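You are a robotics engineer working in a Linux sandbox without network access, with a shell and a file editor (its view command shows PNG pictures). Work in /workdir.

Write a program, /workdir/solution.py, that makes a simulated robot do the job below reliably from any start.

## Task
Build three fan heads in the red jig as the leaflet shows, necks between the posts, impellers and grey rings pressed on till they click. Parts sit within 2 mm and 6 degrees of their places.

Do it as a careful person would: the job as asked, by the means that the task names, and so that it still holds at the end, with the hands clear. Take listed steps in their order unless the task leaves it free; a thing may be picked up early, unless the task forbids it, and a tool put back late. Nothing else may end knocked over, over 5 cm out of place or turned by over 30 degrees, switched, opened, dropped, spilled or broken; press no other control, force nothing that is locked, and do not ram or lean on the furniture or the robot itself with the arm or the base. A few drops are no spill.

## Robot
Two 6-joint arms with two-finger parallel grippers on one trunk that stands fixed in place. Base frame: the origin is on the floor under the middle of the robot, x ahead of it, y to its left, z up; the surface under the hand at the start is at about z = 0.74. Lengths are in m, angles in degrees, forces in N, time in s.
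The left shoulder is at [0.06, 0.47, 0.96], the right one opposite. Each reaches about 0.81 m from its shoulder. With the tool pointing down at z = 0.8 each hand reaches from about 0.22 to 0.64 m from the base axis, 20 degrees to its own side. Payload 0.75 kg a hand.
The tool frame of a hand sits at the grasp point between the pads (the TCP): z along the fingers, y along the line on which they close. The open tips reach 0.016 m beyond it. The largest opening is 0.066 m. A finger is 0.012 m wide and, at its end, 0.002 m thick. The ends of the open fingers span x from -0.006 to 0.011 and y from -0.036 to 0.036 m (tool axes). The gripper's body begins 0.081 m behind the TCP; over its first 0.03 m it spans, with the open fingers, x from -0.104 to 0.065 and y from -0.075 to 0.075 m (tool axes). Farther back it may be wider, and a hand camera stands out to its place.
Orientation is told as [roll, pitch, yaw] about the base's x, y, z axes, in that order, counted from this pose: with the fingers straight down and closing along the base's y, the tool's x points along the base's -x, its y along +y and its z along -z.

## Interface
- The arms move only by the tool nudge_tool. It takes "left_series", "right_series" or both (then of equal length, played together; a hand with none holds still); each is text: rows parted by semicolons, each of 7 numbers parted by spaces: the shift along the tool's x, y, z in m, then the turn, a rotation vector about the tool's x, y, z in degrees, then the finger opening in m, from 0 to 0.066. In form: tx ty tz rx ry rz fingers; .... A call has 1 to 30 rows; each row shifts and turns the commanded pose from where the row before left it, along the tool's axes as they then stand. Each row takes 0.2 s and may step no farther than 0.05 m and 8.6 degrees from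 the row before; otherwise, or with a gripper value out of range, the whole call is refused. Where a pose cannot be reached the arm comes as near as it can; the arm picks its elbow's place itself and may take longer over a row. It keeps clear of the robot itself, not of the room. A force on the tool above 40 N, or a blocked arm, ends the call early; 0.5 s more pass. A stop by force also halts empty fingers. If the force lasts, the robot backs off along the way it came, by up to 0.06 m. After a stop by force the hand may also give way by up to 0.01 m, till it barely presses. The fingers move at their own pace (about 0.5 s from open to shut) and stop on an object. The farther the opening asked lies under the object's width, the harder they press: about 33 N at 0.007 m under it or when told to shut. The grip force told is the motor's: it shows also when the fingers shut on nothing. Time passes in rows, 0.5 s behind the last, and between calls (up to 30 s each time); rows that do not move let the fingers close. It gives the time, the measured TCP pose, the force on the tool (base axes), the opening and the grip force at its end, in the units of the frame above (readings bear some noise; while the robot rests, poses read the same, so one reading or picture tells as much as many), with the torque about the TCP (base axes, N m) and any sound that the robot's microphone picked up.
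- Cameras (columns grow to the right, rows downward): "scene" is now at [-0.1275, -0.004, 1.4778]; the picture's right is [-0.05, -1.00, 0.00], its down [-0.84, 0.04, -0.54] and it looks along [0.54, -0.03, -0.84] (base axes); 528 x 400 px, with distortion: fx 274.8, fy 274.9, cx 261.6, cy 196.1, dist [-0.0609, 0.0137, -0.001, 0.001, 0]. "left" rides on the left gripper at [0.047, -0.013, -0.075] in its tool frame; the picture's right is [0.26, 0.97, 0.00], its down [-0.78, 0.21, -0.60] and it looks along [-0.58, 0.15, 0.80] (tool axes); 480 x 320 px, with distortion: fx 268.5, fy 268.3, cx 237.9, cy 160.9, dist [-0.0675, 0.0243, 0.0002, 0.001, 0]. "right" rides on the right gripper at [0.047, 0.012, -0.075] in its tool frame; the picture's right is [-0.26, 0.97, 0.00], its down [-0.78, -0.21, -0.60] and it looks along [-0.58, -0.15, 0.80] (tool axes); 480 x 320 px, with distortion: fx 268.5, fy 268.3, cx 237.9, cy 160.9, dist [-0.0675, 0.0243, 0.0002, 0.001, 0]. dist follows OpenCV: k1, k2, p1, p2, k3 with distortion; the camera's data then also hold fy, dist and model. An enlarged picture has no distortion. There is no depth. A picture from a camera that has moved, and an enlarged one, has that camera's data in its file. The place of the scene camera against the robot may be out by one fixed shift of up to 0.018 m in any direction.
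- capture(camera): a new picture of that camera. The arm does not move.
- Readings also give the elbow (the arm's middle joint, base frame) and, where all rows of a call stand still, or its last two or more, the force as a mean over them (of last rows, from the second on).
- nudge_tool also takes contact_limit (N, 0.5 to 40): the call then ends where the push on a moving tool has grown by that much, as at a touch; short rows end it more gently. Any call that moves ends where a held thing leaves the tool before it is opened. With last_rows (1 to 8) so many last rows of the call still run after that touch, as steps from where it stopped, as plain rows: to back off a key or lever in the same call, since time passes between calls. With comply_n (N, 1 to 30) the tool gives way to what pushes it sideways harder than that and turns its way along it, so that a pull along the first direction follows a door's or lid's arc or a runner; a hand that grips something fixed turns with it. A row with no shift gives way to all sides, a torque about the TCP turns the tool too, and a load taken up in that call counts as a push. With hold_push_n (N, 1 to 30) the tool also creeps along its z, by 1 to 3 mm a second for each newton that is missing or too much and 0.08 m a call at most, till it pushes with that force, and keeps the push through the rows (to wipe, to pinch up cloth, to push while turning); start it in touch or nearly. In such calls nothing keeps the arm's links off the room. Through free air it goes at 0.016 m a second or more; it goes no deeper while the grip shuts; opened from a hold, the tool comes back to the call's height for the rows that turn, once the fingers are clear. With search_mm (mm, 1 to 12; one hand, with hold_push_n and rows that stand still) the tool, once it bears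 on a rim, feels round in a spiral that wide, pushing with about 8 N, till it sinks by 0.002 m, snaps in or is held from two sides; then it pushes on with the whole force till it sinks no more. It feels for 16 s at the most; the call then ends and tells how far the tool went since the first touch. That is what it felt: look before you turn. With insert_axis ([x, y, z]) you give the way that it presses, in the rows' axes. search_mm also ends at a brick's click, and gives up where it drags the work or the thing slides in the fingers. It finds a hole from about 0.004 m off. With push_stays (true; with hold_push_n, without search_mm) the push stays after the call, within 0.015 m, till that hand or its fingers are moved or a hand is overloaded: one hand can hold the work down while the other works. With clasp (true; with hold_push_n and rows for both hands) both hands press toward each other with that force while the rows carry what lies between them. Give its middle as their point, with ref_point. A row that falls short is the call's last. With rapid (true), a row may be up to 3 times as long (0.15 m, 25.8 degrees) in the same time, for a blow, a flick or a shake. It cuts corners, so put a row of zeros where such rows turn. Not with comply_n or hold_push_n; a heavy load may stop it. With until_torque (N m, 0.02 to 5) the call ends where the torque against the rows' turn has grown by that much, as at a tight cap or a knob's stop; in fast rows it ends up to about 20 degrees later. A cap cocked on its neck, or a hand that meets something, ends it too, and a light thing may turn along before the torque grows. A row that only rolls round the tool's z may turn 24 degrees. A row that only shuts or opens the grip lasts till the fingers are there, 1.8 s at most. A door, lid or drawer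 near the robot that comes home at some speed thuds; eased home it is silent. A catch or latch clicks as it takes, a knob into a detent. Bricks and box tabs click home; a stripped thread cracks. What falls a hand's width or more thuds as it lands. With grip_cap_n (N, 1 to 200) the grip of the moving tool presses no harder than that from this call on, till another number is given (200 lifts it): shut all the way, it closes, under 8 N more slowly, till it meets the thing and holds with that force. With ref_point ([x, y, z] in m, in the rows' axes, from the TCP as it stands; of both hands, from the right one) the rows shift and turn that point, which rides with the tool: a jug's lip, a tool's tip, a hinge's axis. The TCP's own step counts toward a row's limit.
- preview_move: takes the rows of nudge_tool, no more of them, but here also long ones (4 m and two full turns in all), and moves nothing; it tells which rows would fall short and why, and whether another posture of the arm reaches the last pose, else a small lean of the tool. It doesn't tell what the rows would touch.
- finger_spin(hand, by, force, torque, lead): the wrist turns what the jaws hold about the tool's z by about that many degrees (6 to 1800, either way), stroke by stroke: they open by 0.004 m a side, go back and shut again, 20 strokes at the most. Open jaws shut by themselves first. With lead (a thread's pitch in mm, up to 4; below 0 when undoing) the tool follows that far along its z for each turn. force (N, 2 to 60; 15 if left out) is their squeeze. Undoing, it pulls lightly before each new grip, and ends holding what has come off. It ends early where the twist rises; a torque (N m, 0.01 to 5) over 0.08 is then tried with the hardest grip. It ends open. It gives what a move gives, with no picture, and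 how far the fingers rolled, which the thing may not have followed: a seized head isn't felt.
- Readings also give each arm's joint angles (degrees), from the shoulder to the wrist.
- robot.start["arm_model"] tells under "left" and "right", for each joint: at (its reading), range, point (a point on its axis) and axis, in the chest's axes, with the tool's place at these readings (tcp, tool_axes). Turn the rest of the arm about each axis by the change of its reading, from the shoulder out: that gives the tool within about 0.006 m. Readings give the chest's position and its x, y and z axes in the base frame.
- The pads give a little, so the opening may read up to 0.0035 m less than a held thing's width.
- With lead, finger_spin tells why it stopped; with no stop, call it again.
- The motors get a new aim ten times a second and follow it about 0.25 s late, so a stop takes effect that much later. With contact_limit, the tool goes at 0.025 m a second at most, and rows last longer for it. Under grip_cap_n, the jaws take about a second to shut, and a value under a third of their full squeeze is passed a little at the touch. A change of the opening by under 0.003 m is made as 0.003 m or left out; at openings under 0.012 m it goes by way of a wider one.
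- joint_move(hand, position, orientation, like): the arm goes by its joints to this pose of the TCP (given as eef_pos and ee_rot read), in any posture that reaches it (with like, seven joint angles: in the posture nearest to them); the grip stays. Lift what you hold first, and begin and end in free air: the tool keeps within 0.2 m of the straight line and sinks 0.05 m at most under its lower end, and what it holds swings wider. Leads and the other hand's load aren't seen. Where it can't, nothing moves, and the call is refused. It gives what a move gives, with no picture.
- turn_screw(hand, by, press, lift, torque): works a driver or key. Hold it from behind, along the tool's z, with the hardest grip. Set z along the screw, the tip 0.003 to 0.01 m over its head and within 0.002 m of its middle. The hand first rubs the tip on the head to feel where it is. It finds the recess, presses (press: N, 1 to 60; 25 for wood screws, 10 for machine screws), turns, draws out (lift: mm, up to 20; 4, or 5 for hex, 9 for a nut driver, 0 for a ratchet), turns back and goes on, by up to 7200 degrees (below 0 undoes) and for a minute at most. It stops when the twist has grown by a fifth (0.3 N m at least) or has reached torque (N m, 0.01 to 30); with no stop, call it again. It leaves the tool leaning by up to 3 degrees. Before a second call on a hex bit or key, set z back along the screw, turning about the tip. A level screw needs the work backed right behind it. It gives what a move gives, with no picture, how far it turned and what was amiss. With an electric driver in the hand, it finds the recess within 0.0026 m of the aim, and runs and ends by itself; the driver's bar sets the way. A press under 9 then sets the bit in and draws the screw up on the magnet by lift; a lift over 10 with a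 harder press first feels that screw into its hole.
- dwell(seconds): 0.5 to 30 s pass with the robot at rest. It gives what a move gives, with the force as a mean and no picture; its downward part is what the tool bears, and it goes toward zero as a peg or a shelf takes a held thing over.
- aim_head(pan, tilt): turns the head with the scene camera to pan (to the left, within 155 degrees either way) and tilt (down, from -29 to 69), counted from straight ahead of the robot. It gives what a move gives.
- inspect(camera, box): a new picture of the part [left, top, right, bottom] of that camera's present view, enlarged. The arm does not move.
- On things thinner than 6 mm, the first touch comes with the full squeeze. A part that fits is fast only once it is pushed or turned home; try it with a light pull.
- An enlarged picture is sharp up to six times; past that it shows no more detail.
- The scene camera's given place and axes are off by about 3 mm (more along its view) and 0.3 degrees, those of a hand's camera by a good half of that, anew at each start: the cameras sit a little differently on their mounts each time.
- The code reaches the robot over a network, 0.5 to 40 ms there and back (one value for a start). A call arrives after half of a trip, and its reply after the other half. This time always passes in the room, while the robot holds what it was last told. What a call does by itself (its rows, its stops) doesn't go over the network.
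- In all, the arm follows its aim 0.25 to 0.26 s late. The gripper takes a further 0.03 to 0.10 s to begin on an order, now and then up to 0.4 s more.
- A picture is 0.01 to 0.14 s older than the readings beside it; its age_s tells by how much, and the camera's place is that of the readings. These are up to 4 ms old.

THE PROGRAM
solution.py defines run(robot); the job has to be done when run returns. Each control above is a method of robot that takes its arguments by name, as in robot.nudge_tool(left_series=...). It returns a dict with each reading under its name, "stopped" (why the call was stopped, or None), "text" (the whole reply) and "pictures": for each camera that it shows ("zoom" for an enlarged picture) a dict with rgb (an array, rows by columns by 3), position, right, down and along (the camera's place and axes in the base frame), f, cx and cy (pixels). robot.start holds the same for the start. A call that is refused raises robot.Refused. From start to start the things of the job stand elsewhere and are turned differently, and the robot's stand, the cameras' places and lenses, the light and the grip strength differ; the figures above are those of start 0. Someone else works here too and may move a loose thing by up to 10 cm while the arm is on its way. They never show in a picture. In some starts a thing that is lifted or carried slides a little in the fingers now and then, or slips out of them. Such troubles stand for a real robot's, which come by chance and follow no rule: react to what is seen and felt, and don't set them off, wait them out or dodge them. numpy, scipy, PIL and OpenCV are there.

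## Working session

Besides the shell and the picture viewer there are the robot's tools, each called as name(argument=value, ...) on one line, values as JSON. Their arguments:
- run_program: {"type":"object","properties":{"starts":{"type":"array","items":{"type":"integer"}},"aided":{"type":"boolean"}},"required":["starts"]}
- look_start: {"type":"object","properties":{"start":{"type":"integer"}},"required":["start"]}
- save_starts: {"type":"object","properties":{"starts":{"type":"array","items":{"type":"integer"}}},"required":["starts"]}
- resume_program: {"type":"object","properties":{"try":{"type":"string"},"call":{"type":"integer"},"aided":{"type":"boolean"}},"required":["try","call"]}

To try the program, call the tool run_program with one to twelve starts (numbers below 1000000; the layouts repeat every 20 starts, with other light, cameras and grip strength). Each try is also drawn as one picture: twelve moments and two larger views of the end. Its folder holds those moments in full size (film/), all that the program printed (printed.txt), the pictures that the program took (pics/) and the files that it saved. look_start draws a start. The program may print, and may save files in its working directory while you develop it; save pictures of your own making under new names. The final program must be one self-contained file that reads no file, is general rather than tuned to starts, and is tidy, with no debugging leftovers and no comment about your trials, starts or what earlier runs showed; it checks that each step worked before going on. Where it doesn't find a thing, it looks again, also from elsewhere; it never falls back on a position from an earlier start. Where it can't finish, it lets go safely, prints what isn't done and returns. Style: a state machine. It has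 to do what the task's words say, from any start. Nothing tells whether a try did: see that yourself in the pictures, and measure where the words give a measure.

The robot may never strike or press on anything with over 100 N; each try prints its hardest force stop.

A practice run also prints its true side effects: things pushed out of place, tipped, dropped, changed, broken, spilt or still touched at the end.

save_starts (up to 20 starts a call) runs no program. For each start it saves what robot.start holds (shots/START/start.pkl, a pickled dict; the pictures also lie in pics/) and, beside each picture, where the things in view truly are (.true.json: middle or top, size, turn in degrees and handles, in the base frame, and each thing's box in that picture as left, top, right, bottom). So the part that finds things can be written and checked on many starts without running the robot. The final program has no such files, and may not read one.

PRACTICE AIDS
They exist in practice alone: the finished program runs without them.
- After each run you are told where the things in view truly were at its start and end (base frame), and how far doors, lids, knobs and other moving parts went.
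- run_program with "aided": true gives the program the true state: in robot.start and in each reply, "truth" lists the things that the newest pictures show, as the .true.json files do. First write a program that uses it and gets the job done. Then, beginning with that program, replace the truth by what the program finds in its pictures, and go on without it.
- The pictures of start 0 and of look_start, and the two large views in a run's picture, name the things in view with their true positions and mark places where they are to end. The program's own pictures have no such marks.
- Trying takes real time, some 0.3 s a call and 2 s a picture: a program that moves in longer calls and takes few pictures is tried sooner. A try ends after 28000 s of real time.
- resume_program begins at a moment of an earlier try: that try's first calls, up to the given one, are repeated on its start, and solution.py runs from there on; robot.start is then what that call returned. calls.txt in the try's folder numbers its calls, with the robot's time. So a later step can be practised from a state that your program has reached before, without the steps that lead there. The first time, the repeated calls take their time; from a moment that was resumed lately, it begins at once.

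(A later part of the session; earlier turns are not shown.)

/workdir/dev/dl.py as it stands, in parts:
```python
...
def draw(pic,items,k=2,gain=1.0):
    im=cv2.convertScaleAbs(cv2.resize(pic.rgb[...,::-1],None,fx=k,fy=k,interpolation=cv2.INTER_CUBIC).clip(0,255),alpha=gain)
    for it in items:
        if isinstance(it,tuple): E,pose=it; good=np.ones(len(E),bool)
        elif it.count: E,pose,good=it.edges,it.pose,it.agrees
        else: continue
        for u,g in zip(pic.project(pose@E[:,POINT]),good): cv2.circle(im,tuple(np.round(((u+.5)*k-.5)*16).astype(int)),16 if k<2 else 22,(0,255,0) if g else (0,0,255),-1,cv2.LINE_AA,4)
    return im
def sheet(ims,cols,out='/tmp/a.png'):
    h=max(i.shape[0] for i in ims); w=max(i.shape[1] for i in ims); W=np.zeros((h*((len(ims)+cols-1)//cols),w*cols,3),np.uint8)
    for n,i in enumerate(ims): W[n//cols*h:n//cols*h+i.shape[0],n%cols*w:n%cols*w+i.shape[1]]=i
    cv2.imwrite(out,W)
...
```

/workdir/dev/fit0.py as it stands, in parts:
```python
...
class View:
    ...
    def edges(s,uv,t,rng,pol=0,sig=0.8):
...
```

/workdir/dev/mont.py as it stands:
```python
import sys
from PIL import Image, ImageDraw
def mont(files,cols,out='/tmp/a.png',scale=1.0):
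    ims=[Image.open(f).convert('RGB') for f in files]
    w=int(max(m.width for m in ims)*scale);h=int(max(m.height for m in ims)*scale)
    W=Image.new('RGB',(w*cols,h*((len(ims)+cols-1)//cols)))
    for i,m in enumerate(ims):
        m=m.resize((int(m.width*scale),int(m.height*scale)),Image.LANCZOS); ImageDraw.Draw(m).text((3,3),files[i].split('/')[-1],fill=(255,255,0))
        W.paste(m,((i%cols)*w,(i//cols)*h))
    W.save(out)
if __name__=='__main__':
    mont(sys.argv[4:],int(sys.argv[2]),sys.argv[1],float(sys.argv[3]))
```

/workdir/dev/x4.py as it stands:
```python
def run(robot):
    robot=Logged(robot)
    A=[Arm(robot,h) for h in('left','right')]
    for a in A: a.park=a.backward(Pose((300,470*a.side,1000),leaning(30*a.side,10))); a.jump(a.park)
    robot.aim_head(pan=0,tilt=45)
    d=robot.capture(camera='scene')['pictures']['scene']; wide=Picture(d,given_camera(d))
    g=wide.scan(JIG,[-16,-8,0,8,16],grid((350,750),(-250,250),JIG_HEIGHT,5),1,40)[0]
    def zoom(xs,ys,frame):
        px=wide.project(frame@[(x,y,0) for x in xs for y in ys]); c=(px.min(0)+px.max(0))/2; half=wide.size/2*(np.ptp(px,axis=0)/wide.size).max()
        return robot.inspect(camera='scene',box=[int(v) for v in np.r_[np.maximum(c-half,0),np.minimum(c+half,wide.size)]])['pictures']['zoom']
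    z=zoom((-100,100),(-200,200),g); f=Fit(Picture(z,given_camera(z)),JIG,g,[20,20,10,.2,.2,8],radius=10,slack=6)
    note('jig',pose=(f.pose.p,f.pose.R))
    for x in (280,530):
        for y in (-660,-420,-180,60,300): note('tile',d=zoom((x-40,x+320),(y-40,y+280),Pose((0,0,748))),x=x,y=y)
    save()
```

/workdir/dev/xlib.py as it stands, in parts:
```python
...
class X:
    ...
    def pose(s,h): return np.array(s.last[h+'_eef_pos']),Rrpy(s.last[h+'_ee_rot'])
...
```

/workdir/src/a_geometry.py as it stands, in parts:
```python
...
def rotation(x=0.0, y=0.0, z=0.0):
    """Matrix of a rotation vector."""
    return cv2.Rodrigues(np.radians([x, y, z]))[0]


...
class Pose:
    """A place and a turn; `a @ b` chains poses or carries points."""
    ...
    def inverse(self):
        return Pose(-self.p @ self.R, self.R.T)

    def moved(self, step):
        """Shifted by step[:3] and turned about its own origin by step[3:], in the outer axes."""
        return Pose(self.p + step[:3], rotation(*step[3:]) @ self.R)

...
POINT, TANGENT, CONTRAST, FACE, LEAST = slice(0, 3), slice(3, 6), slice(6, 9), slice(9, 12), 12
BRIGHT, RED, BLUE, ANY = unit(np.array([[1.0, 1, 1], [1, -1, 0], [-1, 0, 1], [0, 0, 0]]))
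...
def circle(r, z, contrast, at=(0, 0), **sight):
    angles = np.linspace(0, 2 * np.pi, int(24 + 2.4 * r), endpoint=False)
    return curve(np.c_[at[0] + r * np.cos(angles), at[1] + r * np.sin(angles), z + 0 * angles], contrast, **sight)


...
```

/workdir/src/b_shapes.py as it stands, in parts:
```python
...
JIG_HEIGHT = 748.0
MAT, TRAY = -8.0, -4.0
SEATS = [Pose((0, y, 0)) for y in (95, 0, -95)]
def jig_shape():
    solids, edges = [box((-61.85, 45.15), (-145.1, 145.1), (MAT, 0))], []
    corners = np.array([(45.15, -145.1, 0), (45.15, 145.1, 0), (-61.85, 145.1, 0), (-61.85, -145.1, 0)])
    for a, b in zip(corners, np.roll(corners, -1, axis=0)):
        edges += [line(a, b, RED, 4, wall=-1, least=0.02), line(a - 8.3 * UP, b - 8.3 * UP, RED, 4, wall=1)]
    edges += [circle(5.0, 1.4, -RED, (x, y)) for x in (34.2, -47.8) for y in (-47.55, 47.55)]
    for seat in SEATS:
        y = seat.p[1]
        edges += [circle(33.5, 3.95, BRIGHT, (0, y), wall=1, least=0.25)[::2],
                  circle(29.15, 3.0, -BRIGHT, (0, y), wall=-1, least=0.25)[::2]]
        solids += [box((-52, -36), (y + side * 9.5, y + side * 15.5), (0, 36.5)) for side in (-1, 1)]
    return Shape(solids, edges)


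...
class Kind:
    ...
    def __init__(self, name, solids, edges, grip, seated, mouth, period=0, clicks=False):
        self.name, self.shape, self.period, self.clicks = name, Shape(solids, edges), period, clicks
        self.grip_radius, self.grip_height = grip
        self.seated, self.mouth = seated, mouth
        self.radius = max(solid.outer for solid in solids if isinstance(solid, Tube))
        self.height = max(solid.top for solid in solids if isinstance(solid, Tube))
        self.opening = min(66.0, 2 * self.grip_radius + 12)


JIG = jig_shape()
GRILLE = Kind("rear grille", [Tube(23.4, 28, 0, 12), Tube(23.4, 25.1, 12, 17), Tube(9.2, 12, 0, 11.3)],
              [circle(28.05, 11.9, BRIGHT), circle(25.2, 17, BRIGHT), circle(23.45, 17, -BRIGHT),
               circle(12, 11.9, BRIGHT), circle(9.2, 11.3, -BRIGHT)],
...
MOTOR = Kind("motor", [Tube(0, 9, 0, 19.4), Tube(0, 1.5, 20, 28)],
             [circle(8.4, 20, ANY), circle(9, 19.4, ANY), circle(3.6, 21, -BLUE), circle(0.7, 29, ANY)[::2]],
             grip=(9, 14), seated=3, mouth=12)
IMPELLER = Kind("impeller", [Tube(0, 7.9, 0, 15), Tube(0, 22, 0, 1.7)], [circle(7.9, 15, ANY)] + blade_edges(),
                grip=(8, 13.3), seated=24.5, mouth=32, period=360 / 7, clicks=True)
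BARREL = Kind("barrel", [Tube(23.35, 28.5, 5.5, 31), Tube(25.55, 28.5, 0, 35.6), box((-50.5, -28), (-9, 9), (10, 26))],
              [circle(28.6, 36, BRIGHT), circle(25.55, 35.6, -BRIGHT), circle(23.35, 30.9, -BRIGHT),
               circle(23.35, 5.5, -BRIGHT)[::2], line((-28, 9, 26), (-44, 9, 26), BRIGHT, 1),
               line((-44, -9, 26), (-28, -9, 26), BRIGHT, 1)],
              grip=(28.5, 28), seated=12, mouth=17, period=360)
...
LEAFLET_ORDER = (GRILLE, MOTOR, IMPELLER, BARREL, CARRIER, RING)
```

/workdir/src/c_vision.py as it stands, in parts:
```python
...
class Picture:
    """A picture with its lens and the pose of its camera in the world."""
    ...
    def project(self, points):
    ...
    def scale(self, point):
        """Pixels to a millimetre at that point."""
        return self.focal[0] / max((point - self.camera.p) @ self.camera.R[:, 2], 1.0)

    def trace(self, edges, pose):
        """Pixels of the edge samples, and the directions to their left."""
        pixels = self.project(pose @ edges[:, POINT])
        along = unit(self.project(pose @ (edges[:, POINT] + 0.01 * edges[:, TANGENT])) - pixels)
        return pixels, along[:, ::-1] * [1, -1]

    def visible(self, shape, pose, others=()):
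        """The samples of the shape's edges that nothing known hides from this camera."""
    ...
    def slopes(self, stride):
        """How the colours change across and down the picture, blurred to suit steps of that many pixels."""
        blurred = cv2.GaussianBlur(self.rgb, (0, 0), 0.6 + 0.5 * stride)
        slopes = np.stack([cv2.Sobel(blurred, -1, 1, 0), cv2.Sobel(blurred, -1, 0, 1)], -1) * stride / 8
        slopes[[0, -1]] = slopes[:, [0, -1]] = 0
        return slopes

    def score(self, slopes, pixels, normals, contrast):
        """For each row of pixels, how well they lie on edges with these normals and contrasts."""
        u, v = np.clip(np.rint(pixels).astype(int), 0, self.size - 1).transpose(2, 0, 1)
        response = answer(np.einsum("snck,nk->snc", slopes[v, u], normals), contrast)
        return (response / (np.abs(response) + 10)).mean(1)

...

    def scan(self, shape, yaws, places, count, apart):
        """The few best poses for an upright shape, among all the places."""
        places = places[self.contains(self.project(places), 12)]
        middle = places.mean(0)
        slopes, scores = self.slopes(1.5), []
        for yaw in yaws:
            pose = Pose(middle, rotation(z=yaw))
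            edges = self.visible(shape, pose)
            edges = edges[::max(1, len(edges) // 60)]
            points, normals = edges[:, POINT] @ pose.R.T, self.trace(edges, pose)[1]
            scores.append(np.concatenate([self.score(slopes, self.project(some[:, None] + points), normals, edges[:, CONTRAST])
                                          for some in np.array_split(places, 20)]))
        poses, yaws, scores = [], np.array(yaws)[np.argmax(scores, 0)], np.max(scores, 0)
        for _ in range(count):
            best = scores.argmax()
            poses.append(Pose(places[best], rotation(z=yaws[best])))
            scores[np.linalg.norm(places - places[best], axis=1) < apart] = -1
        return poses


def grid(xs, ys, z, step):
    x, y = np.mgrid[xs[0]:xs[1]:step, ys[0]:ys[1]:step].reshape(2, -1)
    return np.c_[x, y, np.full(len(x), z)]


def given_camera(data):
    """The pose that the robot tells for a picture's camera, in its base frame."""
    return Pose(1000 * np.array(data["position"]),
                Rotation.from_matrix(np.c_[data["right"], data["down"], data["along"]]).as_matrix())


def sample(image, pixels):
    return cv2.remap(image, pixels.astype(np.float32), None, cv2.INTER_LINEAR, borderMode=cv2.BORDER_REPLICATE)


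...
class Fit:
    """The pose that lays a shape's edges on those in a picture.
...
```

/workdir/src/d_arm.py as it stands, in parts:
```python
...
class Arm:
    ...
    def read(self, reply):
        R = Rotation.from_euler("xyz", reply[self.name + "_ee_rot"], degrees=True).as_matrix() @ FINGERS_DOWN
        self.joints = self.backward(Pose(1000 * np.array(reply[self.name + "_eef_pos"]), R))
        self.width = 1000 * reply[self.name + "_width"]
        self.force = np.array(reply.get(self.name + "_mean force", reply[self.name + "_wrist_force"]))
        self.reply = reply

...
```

```bash
cd /workdir && cat > dev/an13.py <<'E'
exec(open('/workdir/dev/dl.py').read())
import time,collections
ims=[]; stat=collections.defaultdict(lambda:([],[]))
for r in (106,28,51,219,337):
    L=pickle.load(open(f'/workdir/runs/013_start{r}/log.pkl','rb'))
    J=Pose(*[o for n,t,o in L if n=='note' and t=='jig'][0]['pose']); B=Pose(np.r_[J.p[:2],748],J.R).inverse()
    truth={}
    for n,t,o in L:
        if n!='note':
            for x in o.get('truth',[]): truth[(x['name'],tuple(x['centre']))]=x
    t0=time.time()
    for n,t,o in L:
        if n=='note' and t=='tile':
            P=Picture(o['d'],J.inverse()@given_camera(o['d'])); pl=B@grid((o['x'],o['x']+280),(o['y'],o['y']+240),744,2.5); good=[]
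            for K in LEAFLET_ORDER:
                yaws=[0,13,26,39] if K is IMPELLER else [0]
                for g in P.scan(K.shape,yaws,pl,4,25):
                    st=[Pose(g.p,rotation(z=a)) for a in np.arange(0,K.period,8)]
                    f=Fit(P,K.shape,g,[5,5,2,.5,.5,10 if K.period else .1],radius=3,starts=st)
                    if not f.count: continue
                    w=B.inverse()@f.pose.p; key=K.name.split()[-1]
                    ok=any(key in k[0] and np.linalg.norm(1000*np.array(k[1][:2])-w[:2])<28 for k in truth)
                    px,nm=P.trace(f.edges,f.pose); sc=P.score(P.slopes(.5),px[None],nm,f.edges[:,CONTRAST])[0]
                    stat[key][ok].append((round(f.match,2),round(float(sc),2)))
                    if ok: good.append(f)
            if len(good)>3: ims.append(draw(P,good,1))
    print(r,len(truth),time.time()-t0,P.focal)
for k,(bad,ok) in stat.items():
    print(k,len(ok),'ok',np.array(sorted(ok)[:4]).tolist(),np.sort(np.array(ok)[:,1])[:4],'bad',np.array(sorted(bad)[-4:]).tolist(),np.sort(np.array(bad)[:,1])[-4:])
sheet(ims[:9],3)
E
python3 dev/an13.py
```

```text
106 16 21.30030608177185 [1343.6 1343.6]
28 16 20.785383224487305 [1343.1 1343.1]
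51 16 19.933801412582397 [1353.2 1353.2]
219 16 18.119261264801025 [1342.9 1342.9]
337 16 19.18804693222046 [1341.2 1341.2]
grille 17 ok [[0.18, 0.07], [0.95, 0.73], [0.96, 0.74], [0.96, 0.76]] [0.07 0.7  0.72 0.72] bad [[0.49, 0.23], [0.54, 0.23], [0.54, 0.26], [0.57, 0.28]] [0.26 0.27 0.27 0.28]
motor 19 ok [[0.41, 0.32], [0.68, 0.38], [0.74, 0.41], [0.75, 0.37]] [0.32 0.36 0.36 0.37] bad [[0.56, 0.56], [0.58, 0.56], [0.59, 0.56], [0.6, 0.55]] [0.56 0.56 0.56 0.56]
impeller 17 ok [[0.37, 0.2], [0.4, 0.23], [0.42, 0.3], [0.45, 0.2]] [0.2  0.2  0.23 0.3 ] bad [[0.77, 0.47], [0.81, 0.45], [0.81, 0.46], [0.84, 0.47]] [0.46 0.46 0.47 0.47]
barrel 18 ok [[0.15, 0.07], [0.84, 0.7], [0.85, 0.76], [0.87, 0.74]] [0.07 0.7  0.72 0.73] bad [[0.42, 0.35], [0.42, 0.36], [0.44, 0.33], [0.46, 0.36]] [0.35 0.35 0.36 0.36]
carrier 25 ok [[0.12, 0.06], [0.15, 0.05], [0.22, 0.06], [0.24, 0.05]] [0.05 0.05 0.06 0.06] bad [[0.64, 0.4], [0.65, 0.44], [0.66, 0.44], [0.66, 0.46]] [0.43 0.44 0.44 0.46]
ring 12 ok [[0.98, 0.72], [0.98, 0.73], [0.98, 0.73], [0.98, 0.75]] [0.71 0.72 0.72 0.73] bad [[0.98, 0.76], [0.99, 0.72], [0.99, 0.73], [0.99, 0.75]] [0.73 0.73 0.75 0.76]
```

View /tmp/a.png

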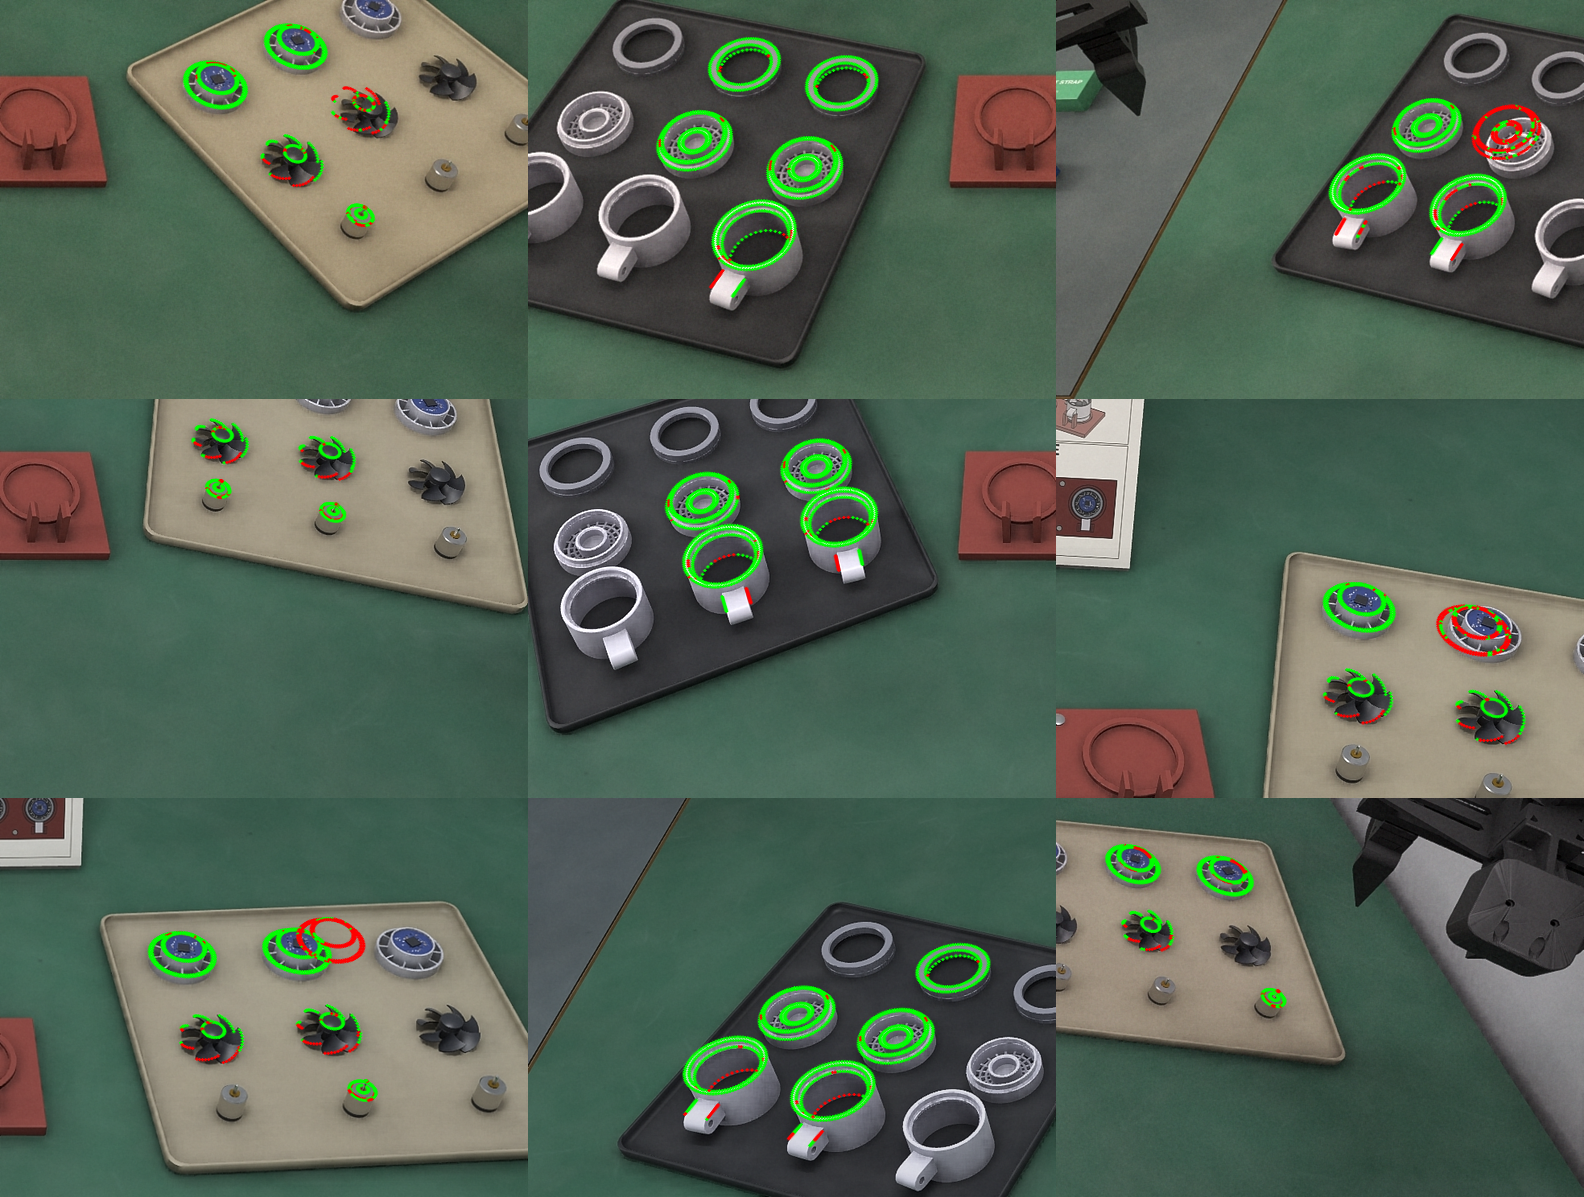

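```bash
cd /workdir && df -h . | tail -1; rm -f dev/jigba.pkl dev/prof2.pkl; cd runs/009_start0 && python3 ../../dev/mont.py /tmp/a.png 4 0.75 motorr1.png motorr2.png motorr3.png impr1.png ringl1.png carrr1.png grillel2.png barrell2.png
```

```text
/dev/vda        252G  2.1G   80G   3% /
```

View /tmp/a.png

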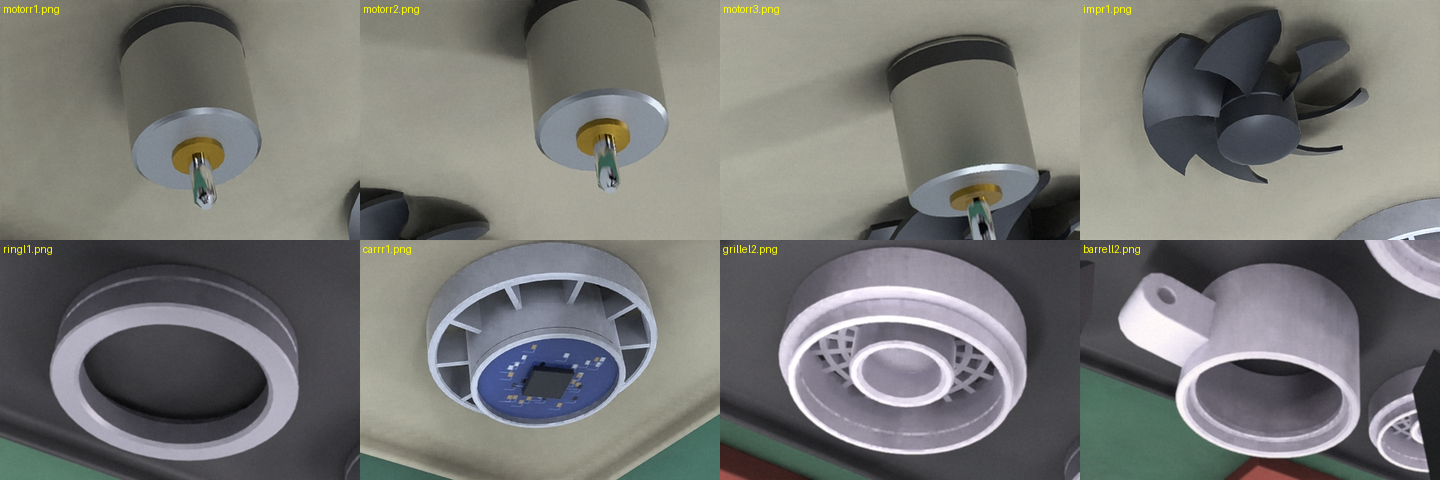

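```bash
cd /workdir && python3 - <<'E'
s=open('src/b_shapes.py').read()
s=s.replace('''circle(3.6, 21, -BLUE), circle(0.7, 29, ANY)[::2]],''','''circle(3.6, 21, -BLUE), circle(0.7, 29, ANY)[::2],
              circle(9, 3.5, BRIGHT, wall=1, least=0.2), circle(9, 0.7, -BRIGHT, wall=1, least=0.2)],''')
s=s.replace('''        self.opening = min(66.0, 2 * self.grip_radius + 12)
''','''        self.opening = min(66.0, 2 * self.grip_radius + 12)

    def turned(self, pose):
        """The pose in all the turns that look different."""
        return [pose.moved([0, 0, 0, 0, 0, yaw]) for yaw in np.arange(0, self.period, 6.5)]
''')
open('src/b_shapes.py','w').write(s)
s=open('src/c_vision.py').read()
old=s[s.index("    def scan(self"):s.index("def grid(")]
new='''    def plain(self, places):
        """Which places have no edge near them."""
        edgy = np.linalg.norm(self.slopes(2.0), axis=(2, 3)) > 12
        near = cv2.distanceTransform(np.uint8(~edgy), cv2.DIST_L2, 3)
        return sample(near, self.project(places)[:, None])[:, 0] > 28 * self.scale(places.mean(0))

    def scan(self, shape, yaws, places, apart):
        """The best few poses for an upright shape among all the places."""
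        slopes, scores = self.slopes(1.5), []
        for yaw in yaws:
            pose = Pose(places.mean(0), rotation(z=yaw))
            edges = self.visible(shape, pose)
            edges = edges[::max(1, len(edges) // 60)]
            points, normals = edges[:, POINT] @ pose.R.T, self.trace(edges, pose)[1]
            scores.append(np.concatenate([self.score(slopes, self.project(some[:, None] + points), normals, edges[:, CONTRAST])
                                          for some in np.array_split(places, 1 + len(places) // 500)]))
        poses, yaws, scores = [], np.array(yaws)[np.argmax(scores, 0)], np.max(scores, 0)
        while len(poses) < 6 and scores.max() > 0.15:
            best = scores.argmax()
            poses.append(Pose(places[best], rotation(z=yaws[best])))
            scores[np.linalg.norm(places - places[best], axis=1) < apart] = 0
        return poses


'''
s=s.replace(old,new); open('src/c_vision.py','w').write(s)
E
cat > src/e_bench.py <<'E'


# ---------------------------------------------------------------- the bench

def apart(a, b):
    """Level distance between two points."""
    return np.linalg.norm(np.subtract(a, b)[..., :2], axis=-1)


class Part:
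    """A part: loose while it has no seat, and done once it is checked to be home."""

    def __init__(self, kind, pose):
        self.kind, self.pose, self.seat, self.done = kind, pose, None, False

    @property
    def thing(self):
        return self.kind.shape, self.pose


class Bench:
    """What stands on the bench, as the scene camera and the hands have seen it."""

    def __init__(self, robot):
        self.robot, self.parts, self.free_places = robot, [], np.zeros((0, 3))
        self.wide = self.camera = self.base = None

    def things(self, near, but=None, within=150):
        """Shapes and poses of the jig and of the parts near a point."""
        return [(JIG, Pose())] + [part.thing for part in self.parts
                                  if part is not but and apart(part.pose.p, near) < within]

    def tallest(self, but=None):
        return max([POST_HEIGHT] + [part.pose.p[2] + part.kind.height for part in self.parts if part is not but])

    def zoom(self, corners):
        """An enlarged picture that holds the corners, with its camera's pose in the base frame."""
        pixels, size = self.wide.project(corners), self.wide.size
        middle, half = (pixels.min(0) + pixels.max(0)) / 2, size / 2 * (np.ptp(pixels, axis=0) / size).max()
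        middle = np.clip(middle, half, size - half)
        frame = [int(v) for v in np.r_[middle - half, middle + half]]
        data = self.robot.inspect(camera="scene", box=frame)["pictures"]["zoom"]
        return Picture(data, given_camera(data))

    def find_jig(self, pan, tilt):
        """Aims the head and places the scene camera and the robot's base in the world."""
        self.robot.aim_head(pan=pan, tilt=tilt)
        data = self.robot.capture(camera="scene")["pictures"]["scene"]
        self.wide = Picture(data, given_camera(data))
        for guess in self.wide.scan(JIG, range(-24, 25, 8), grid((330, 760), (-260, 260), JIG_HEIGHT, 5), 60)[:3]:
            picture = self.zoom(guess @ [(x, y, 0) for x in (-100, 100) for y in (-200, 200)])
            fit = Fit(picture, JIG, guess, [20, 20, 10, 0.2, 0.2, 8], radius=10, slack=6)
            if fit.match > 0.55:
                self.camera = fit.pose.inverse() @ picture.camera
                self.base = Pose(np.r_[fit.pose.p[:2], JIG_HEIGHT], rotation(z=fit.pose.yaw)).inverse()
                return True
        return False

    def survey(self):
        """Finds the loose parts anew, and the places where there is room to stand one."""
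        sightings, free = [], []
        for x in (260, 520):
            for y in range(-660, 400, 240):
                picture = self.zoom([(x + dx, y + dy, JIG_HEIGHT) for dx in (-40, 320) for dy in (-40, 280)])
                picture.camera = self.camera
                places = self.base @ grid((x, x + 260), (y, y + 240), JIG_HEIGHT + TRAY, 2.5)
                plain = picture.plain(places)
                free.append(places[plain])
                if not plain.all():
                    sightings += self.sight_parts(picture, places[~plain])
        self.free_places = np.vstack(free)
        self.parts = [part for part in self.parts if part.seat is not None]
        for match, kind, pose in sorted(sightings, key=lambda sighting: -sighting[0]):
            wanted = sum(part.kind is kind for part in self.parts) < len(SEATS)
            if wanted and all(apart(pose.p, part.pose.p) > kind.radius + part.kind.radius - 8 for part in self.parts):
                self.parts.append(Part(kind, pose))

    def sight_parts(self, picture, places):
        for kind in LEAFLET_ORDER:
            for guess in picture.scan(kind.shape, [0, 13, 26, 39] if kind is IMPELLER else [0], places, 25):
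                fit = Fit(picture, kind.shape, guess, [5, 5, 1.5, 0.3, 0.3, 10], radius=3, starts=kind.turned(guess))
                if fit.match > 0.55:
                    yield fit.match, kind, fit.pose
E
sed -i 's/^MAT, TRAY = -8.0, -4.0/MAT, TRAY, POST_HEIGHT = -8.0, -4.0, 36.5/; s/(0, 36.5)) for side/(0, POST_HEIGHT)) for side/' src/b_shapes.py
cat > dev/an13.py <<'E'
exec(open('/workdir/dev/dl.py').read())
import time,collections
ims=[]
for r in (106,28,51,219,337):
    L=pickle.load(open(f'/workdir/runs/013_start{r}/log.pkl','rb'))
    class R:
        it=iter([o for n,t,o in L if n=='inspect'])
        def aim_head(s,**k): pass
        def capture(s,**k): return [o for n,t,o in L if n=='capture'][0]
        def inspect(s,**k): return next(s.it)
    truth={}
    for n,t,o in L:
        if n!='note':
            for x in o.get('truth',[]): truth[(x['name'],tuple(x['centre']))]=x
    b=Bench(R()); t0=time.time(); S=[]; sp=b.sight_parts
    def rec(p,pl):
        x=list(sp(p,pl)); S.extend(x); return x
    b.sight_parts=rec
    print(r,b.find_jig(0,45)); b.survey(); print(len(b.parts),round(time.time()-t0,1),len(b.free_places))
    for K in LEAFLET_ORDER:
        out=[]
        for m,k,p in sorted(S,key=lambda s:-s[0]):
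            if k is K:
                w=b.base.inverse()@(p@((-11,0,0) if K is BARREL else (0,0,0))); d=min((1000*np.array(t[1][:2])-w[:2] for t in truth if K.name.split()[-1] in t[0]),key=np.linalg.norm)
                out.append('%s%.2f(%d,%d)'%('*' if any(x.pose is p for x in b.parts) else '',m,*d))
        print('  ',K.name[-8:],' '.join(out[:7]))
    im=np.zeros((300,650,3),np.uint8); w=b.base.inverse()@b.free_places
    for x,y,z in w: cv2.circle(im,(int(325-y/2),int(400-x/2)),1,(0,160,0),-1)
    for p in b.parts: x,y,z=b.base.inverse()@p.pose.p; cv2.circle(im,(int(325-y/2),int(400-x/2)),int(p.kind.radius/2),(255,255,255),1)
    ims.append(im)
sheet(ims,2)
E
python3 dev/an13.py
```

```text
106 True
18 14.7 39197
   r grille *0.98(19,-1) *0.98(18,-1) *0.96(19,-2)
   motor *0.86(19,-2) *0.84(19,-2) *0.80(19,-1)
   impeller *0.79(20,-3) *0.76(-17,75) *0.76(20,-2) 0.71(-18,75)
   barrel *0.88(18,-2) *0.86(18,-2) *0.84(17,-2)
    carrier *0.94(19,-1) *0.92(19,-2) *0.91(19,-2)
   rey ring *0.99(19,-1) *0.98(-3,-88) *0.98(19,-2) 0.61(98,-25) 0.56(103,-19)
28 True
18 13.5 44198
   r grille *0.97(0,14) *0.96(0,14) *0.95(0,13) 0.58(-62,528)
   motor *0.87(-3,13) *0.85(-3,14) *0.84(-2,14)
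   impeller *0.76(-25,97) *0.76(0,13) *0.70(-1,12)
   barrel *0.92(0,13) *0.89(0,14) *0.88(-1,14)
    carrier *0.93(-2,14) *0.91(-2,13) *0.89(-3,13) 0.56(139,-671)
   rey ring *0.99(0,14) *0.98(38,-66) *0.98(0,14) 0.61(114,-29)
51 True
18 14.9 38701
   r grille *0.98(-2,3) *0.97(-3,3) *0.97(-2,3) 0.97(-2,3) 0.58(-92,630) 0.57(-115,545) 0.55(-67,714)
   motor *0.85(-3,3) *0.84(-3,3) *0.83(-3,3)
   impeller *0.81(23,86) *0.74(-2,2) *0.73(-1,3)
   barrel *0.89(-3,3) *0.89(-3,4) *0.88(-3,4)
    carrier *0.95(-3,3) *0.94(-4,3) *0.93(-4,3) 0.56(186,-712)
   rey ring *0.99(-2,3) *0.99(-2,3) *0.99(34,-78) 0.98(34,-78) 0.61(73,44)
219 True
18 12.9 43586
   r grille *0.98(1,-11) *0.98(2,-11) *0.98(1,-11)
   motor *0.84(2,-11) *0.83(2,-12) *0.82(3,-12)
   impeller *0.74(3,74) *0.69(4,-13) *0.68(4,-13)
   barrel *0.89(1,-13) *0.87(1,-12) *0.87(0,-12)
    carrier *0.93(2,-11) *0.93(3,-12) *0.91(3,-11)
   rey ring *0.99(-25,-97) *0.99(2,-11) *0.99(2,-11)
337 True
18 14.6 37844
   r grille *0.98(10,9) *0.97(10,9) *0.97(10,8)
   motor *0.84(10,9) *0.81(10,8) *0.80(9,9) 0.55(-138,29)
   impeller *0.77(12,7) *0.76(29,94) *0.71(12,8) 0.55(-55,107)
   barrel *0.90(10,9) *0.89(9,8) *0.88(9,8)
    carrier *0.96(9,8) *0.95(9,9) *0.95(10,9)
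   rey ring *0.99(10,9) *0.98(10,9) *0.98(2,-80) 0.57(96,7) 0.56(92,0) 0.56(87,-87)
```

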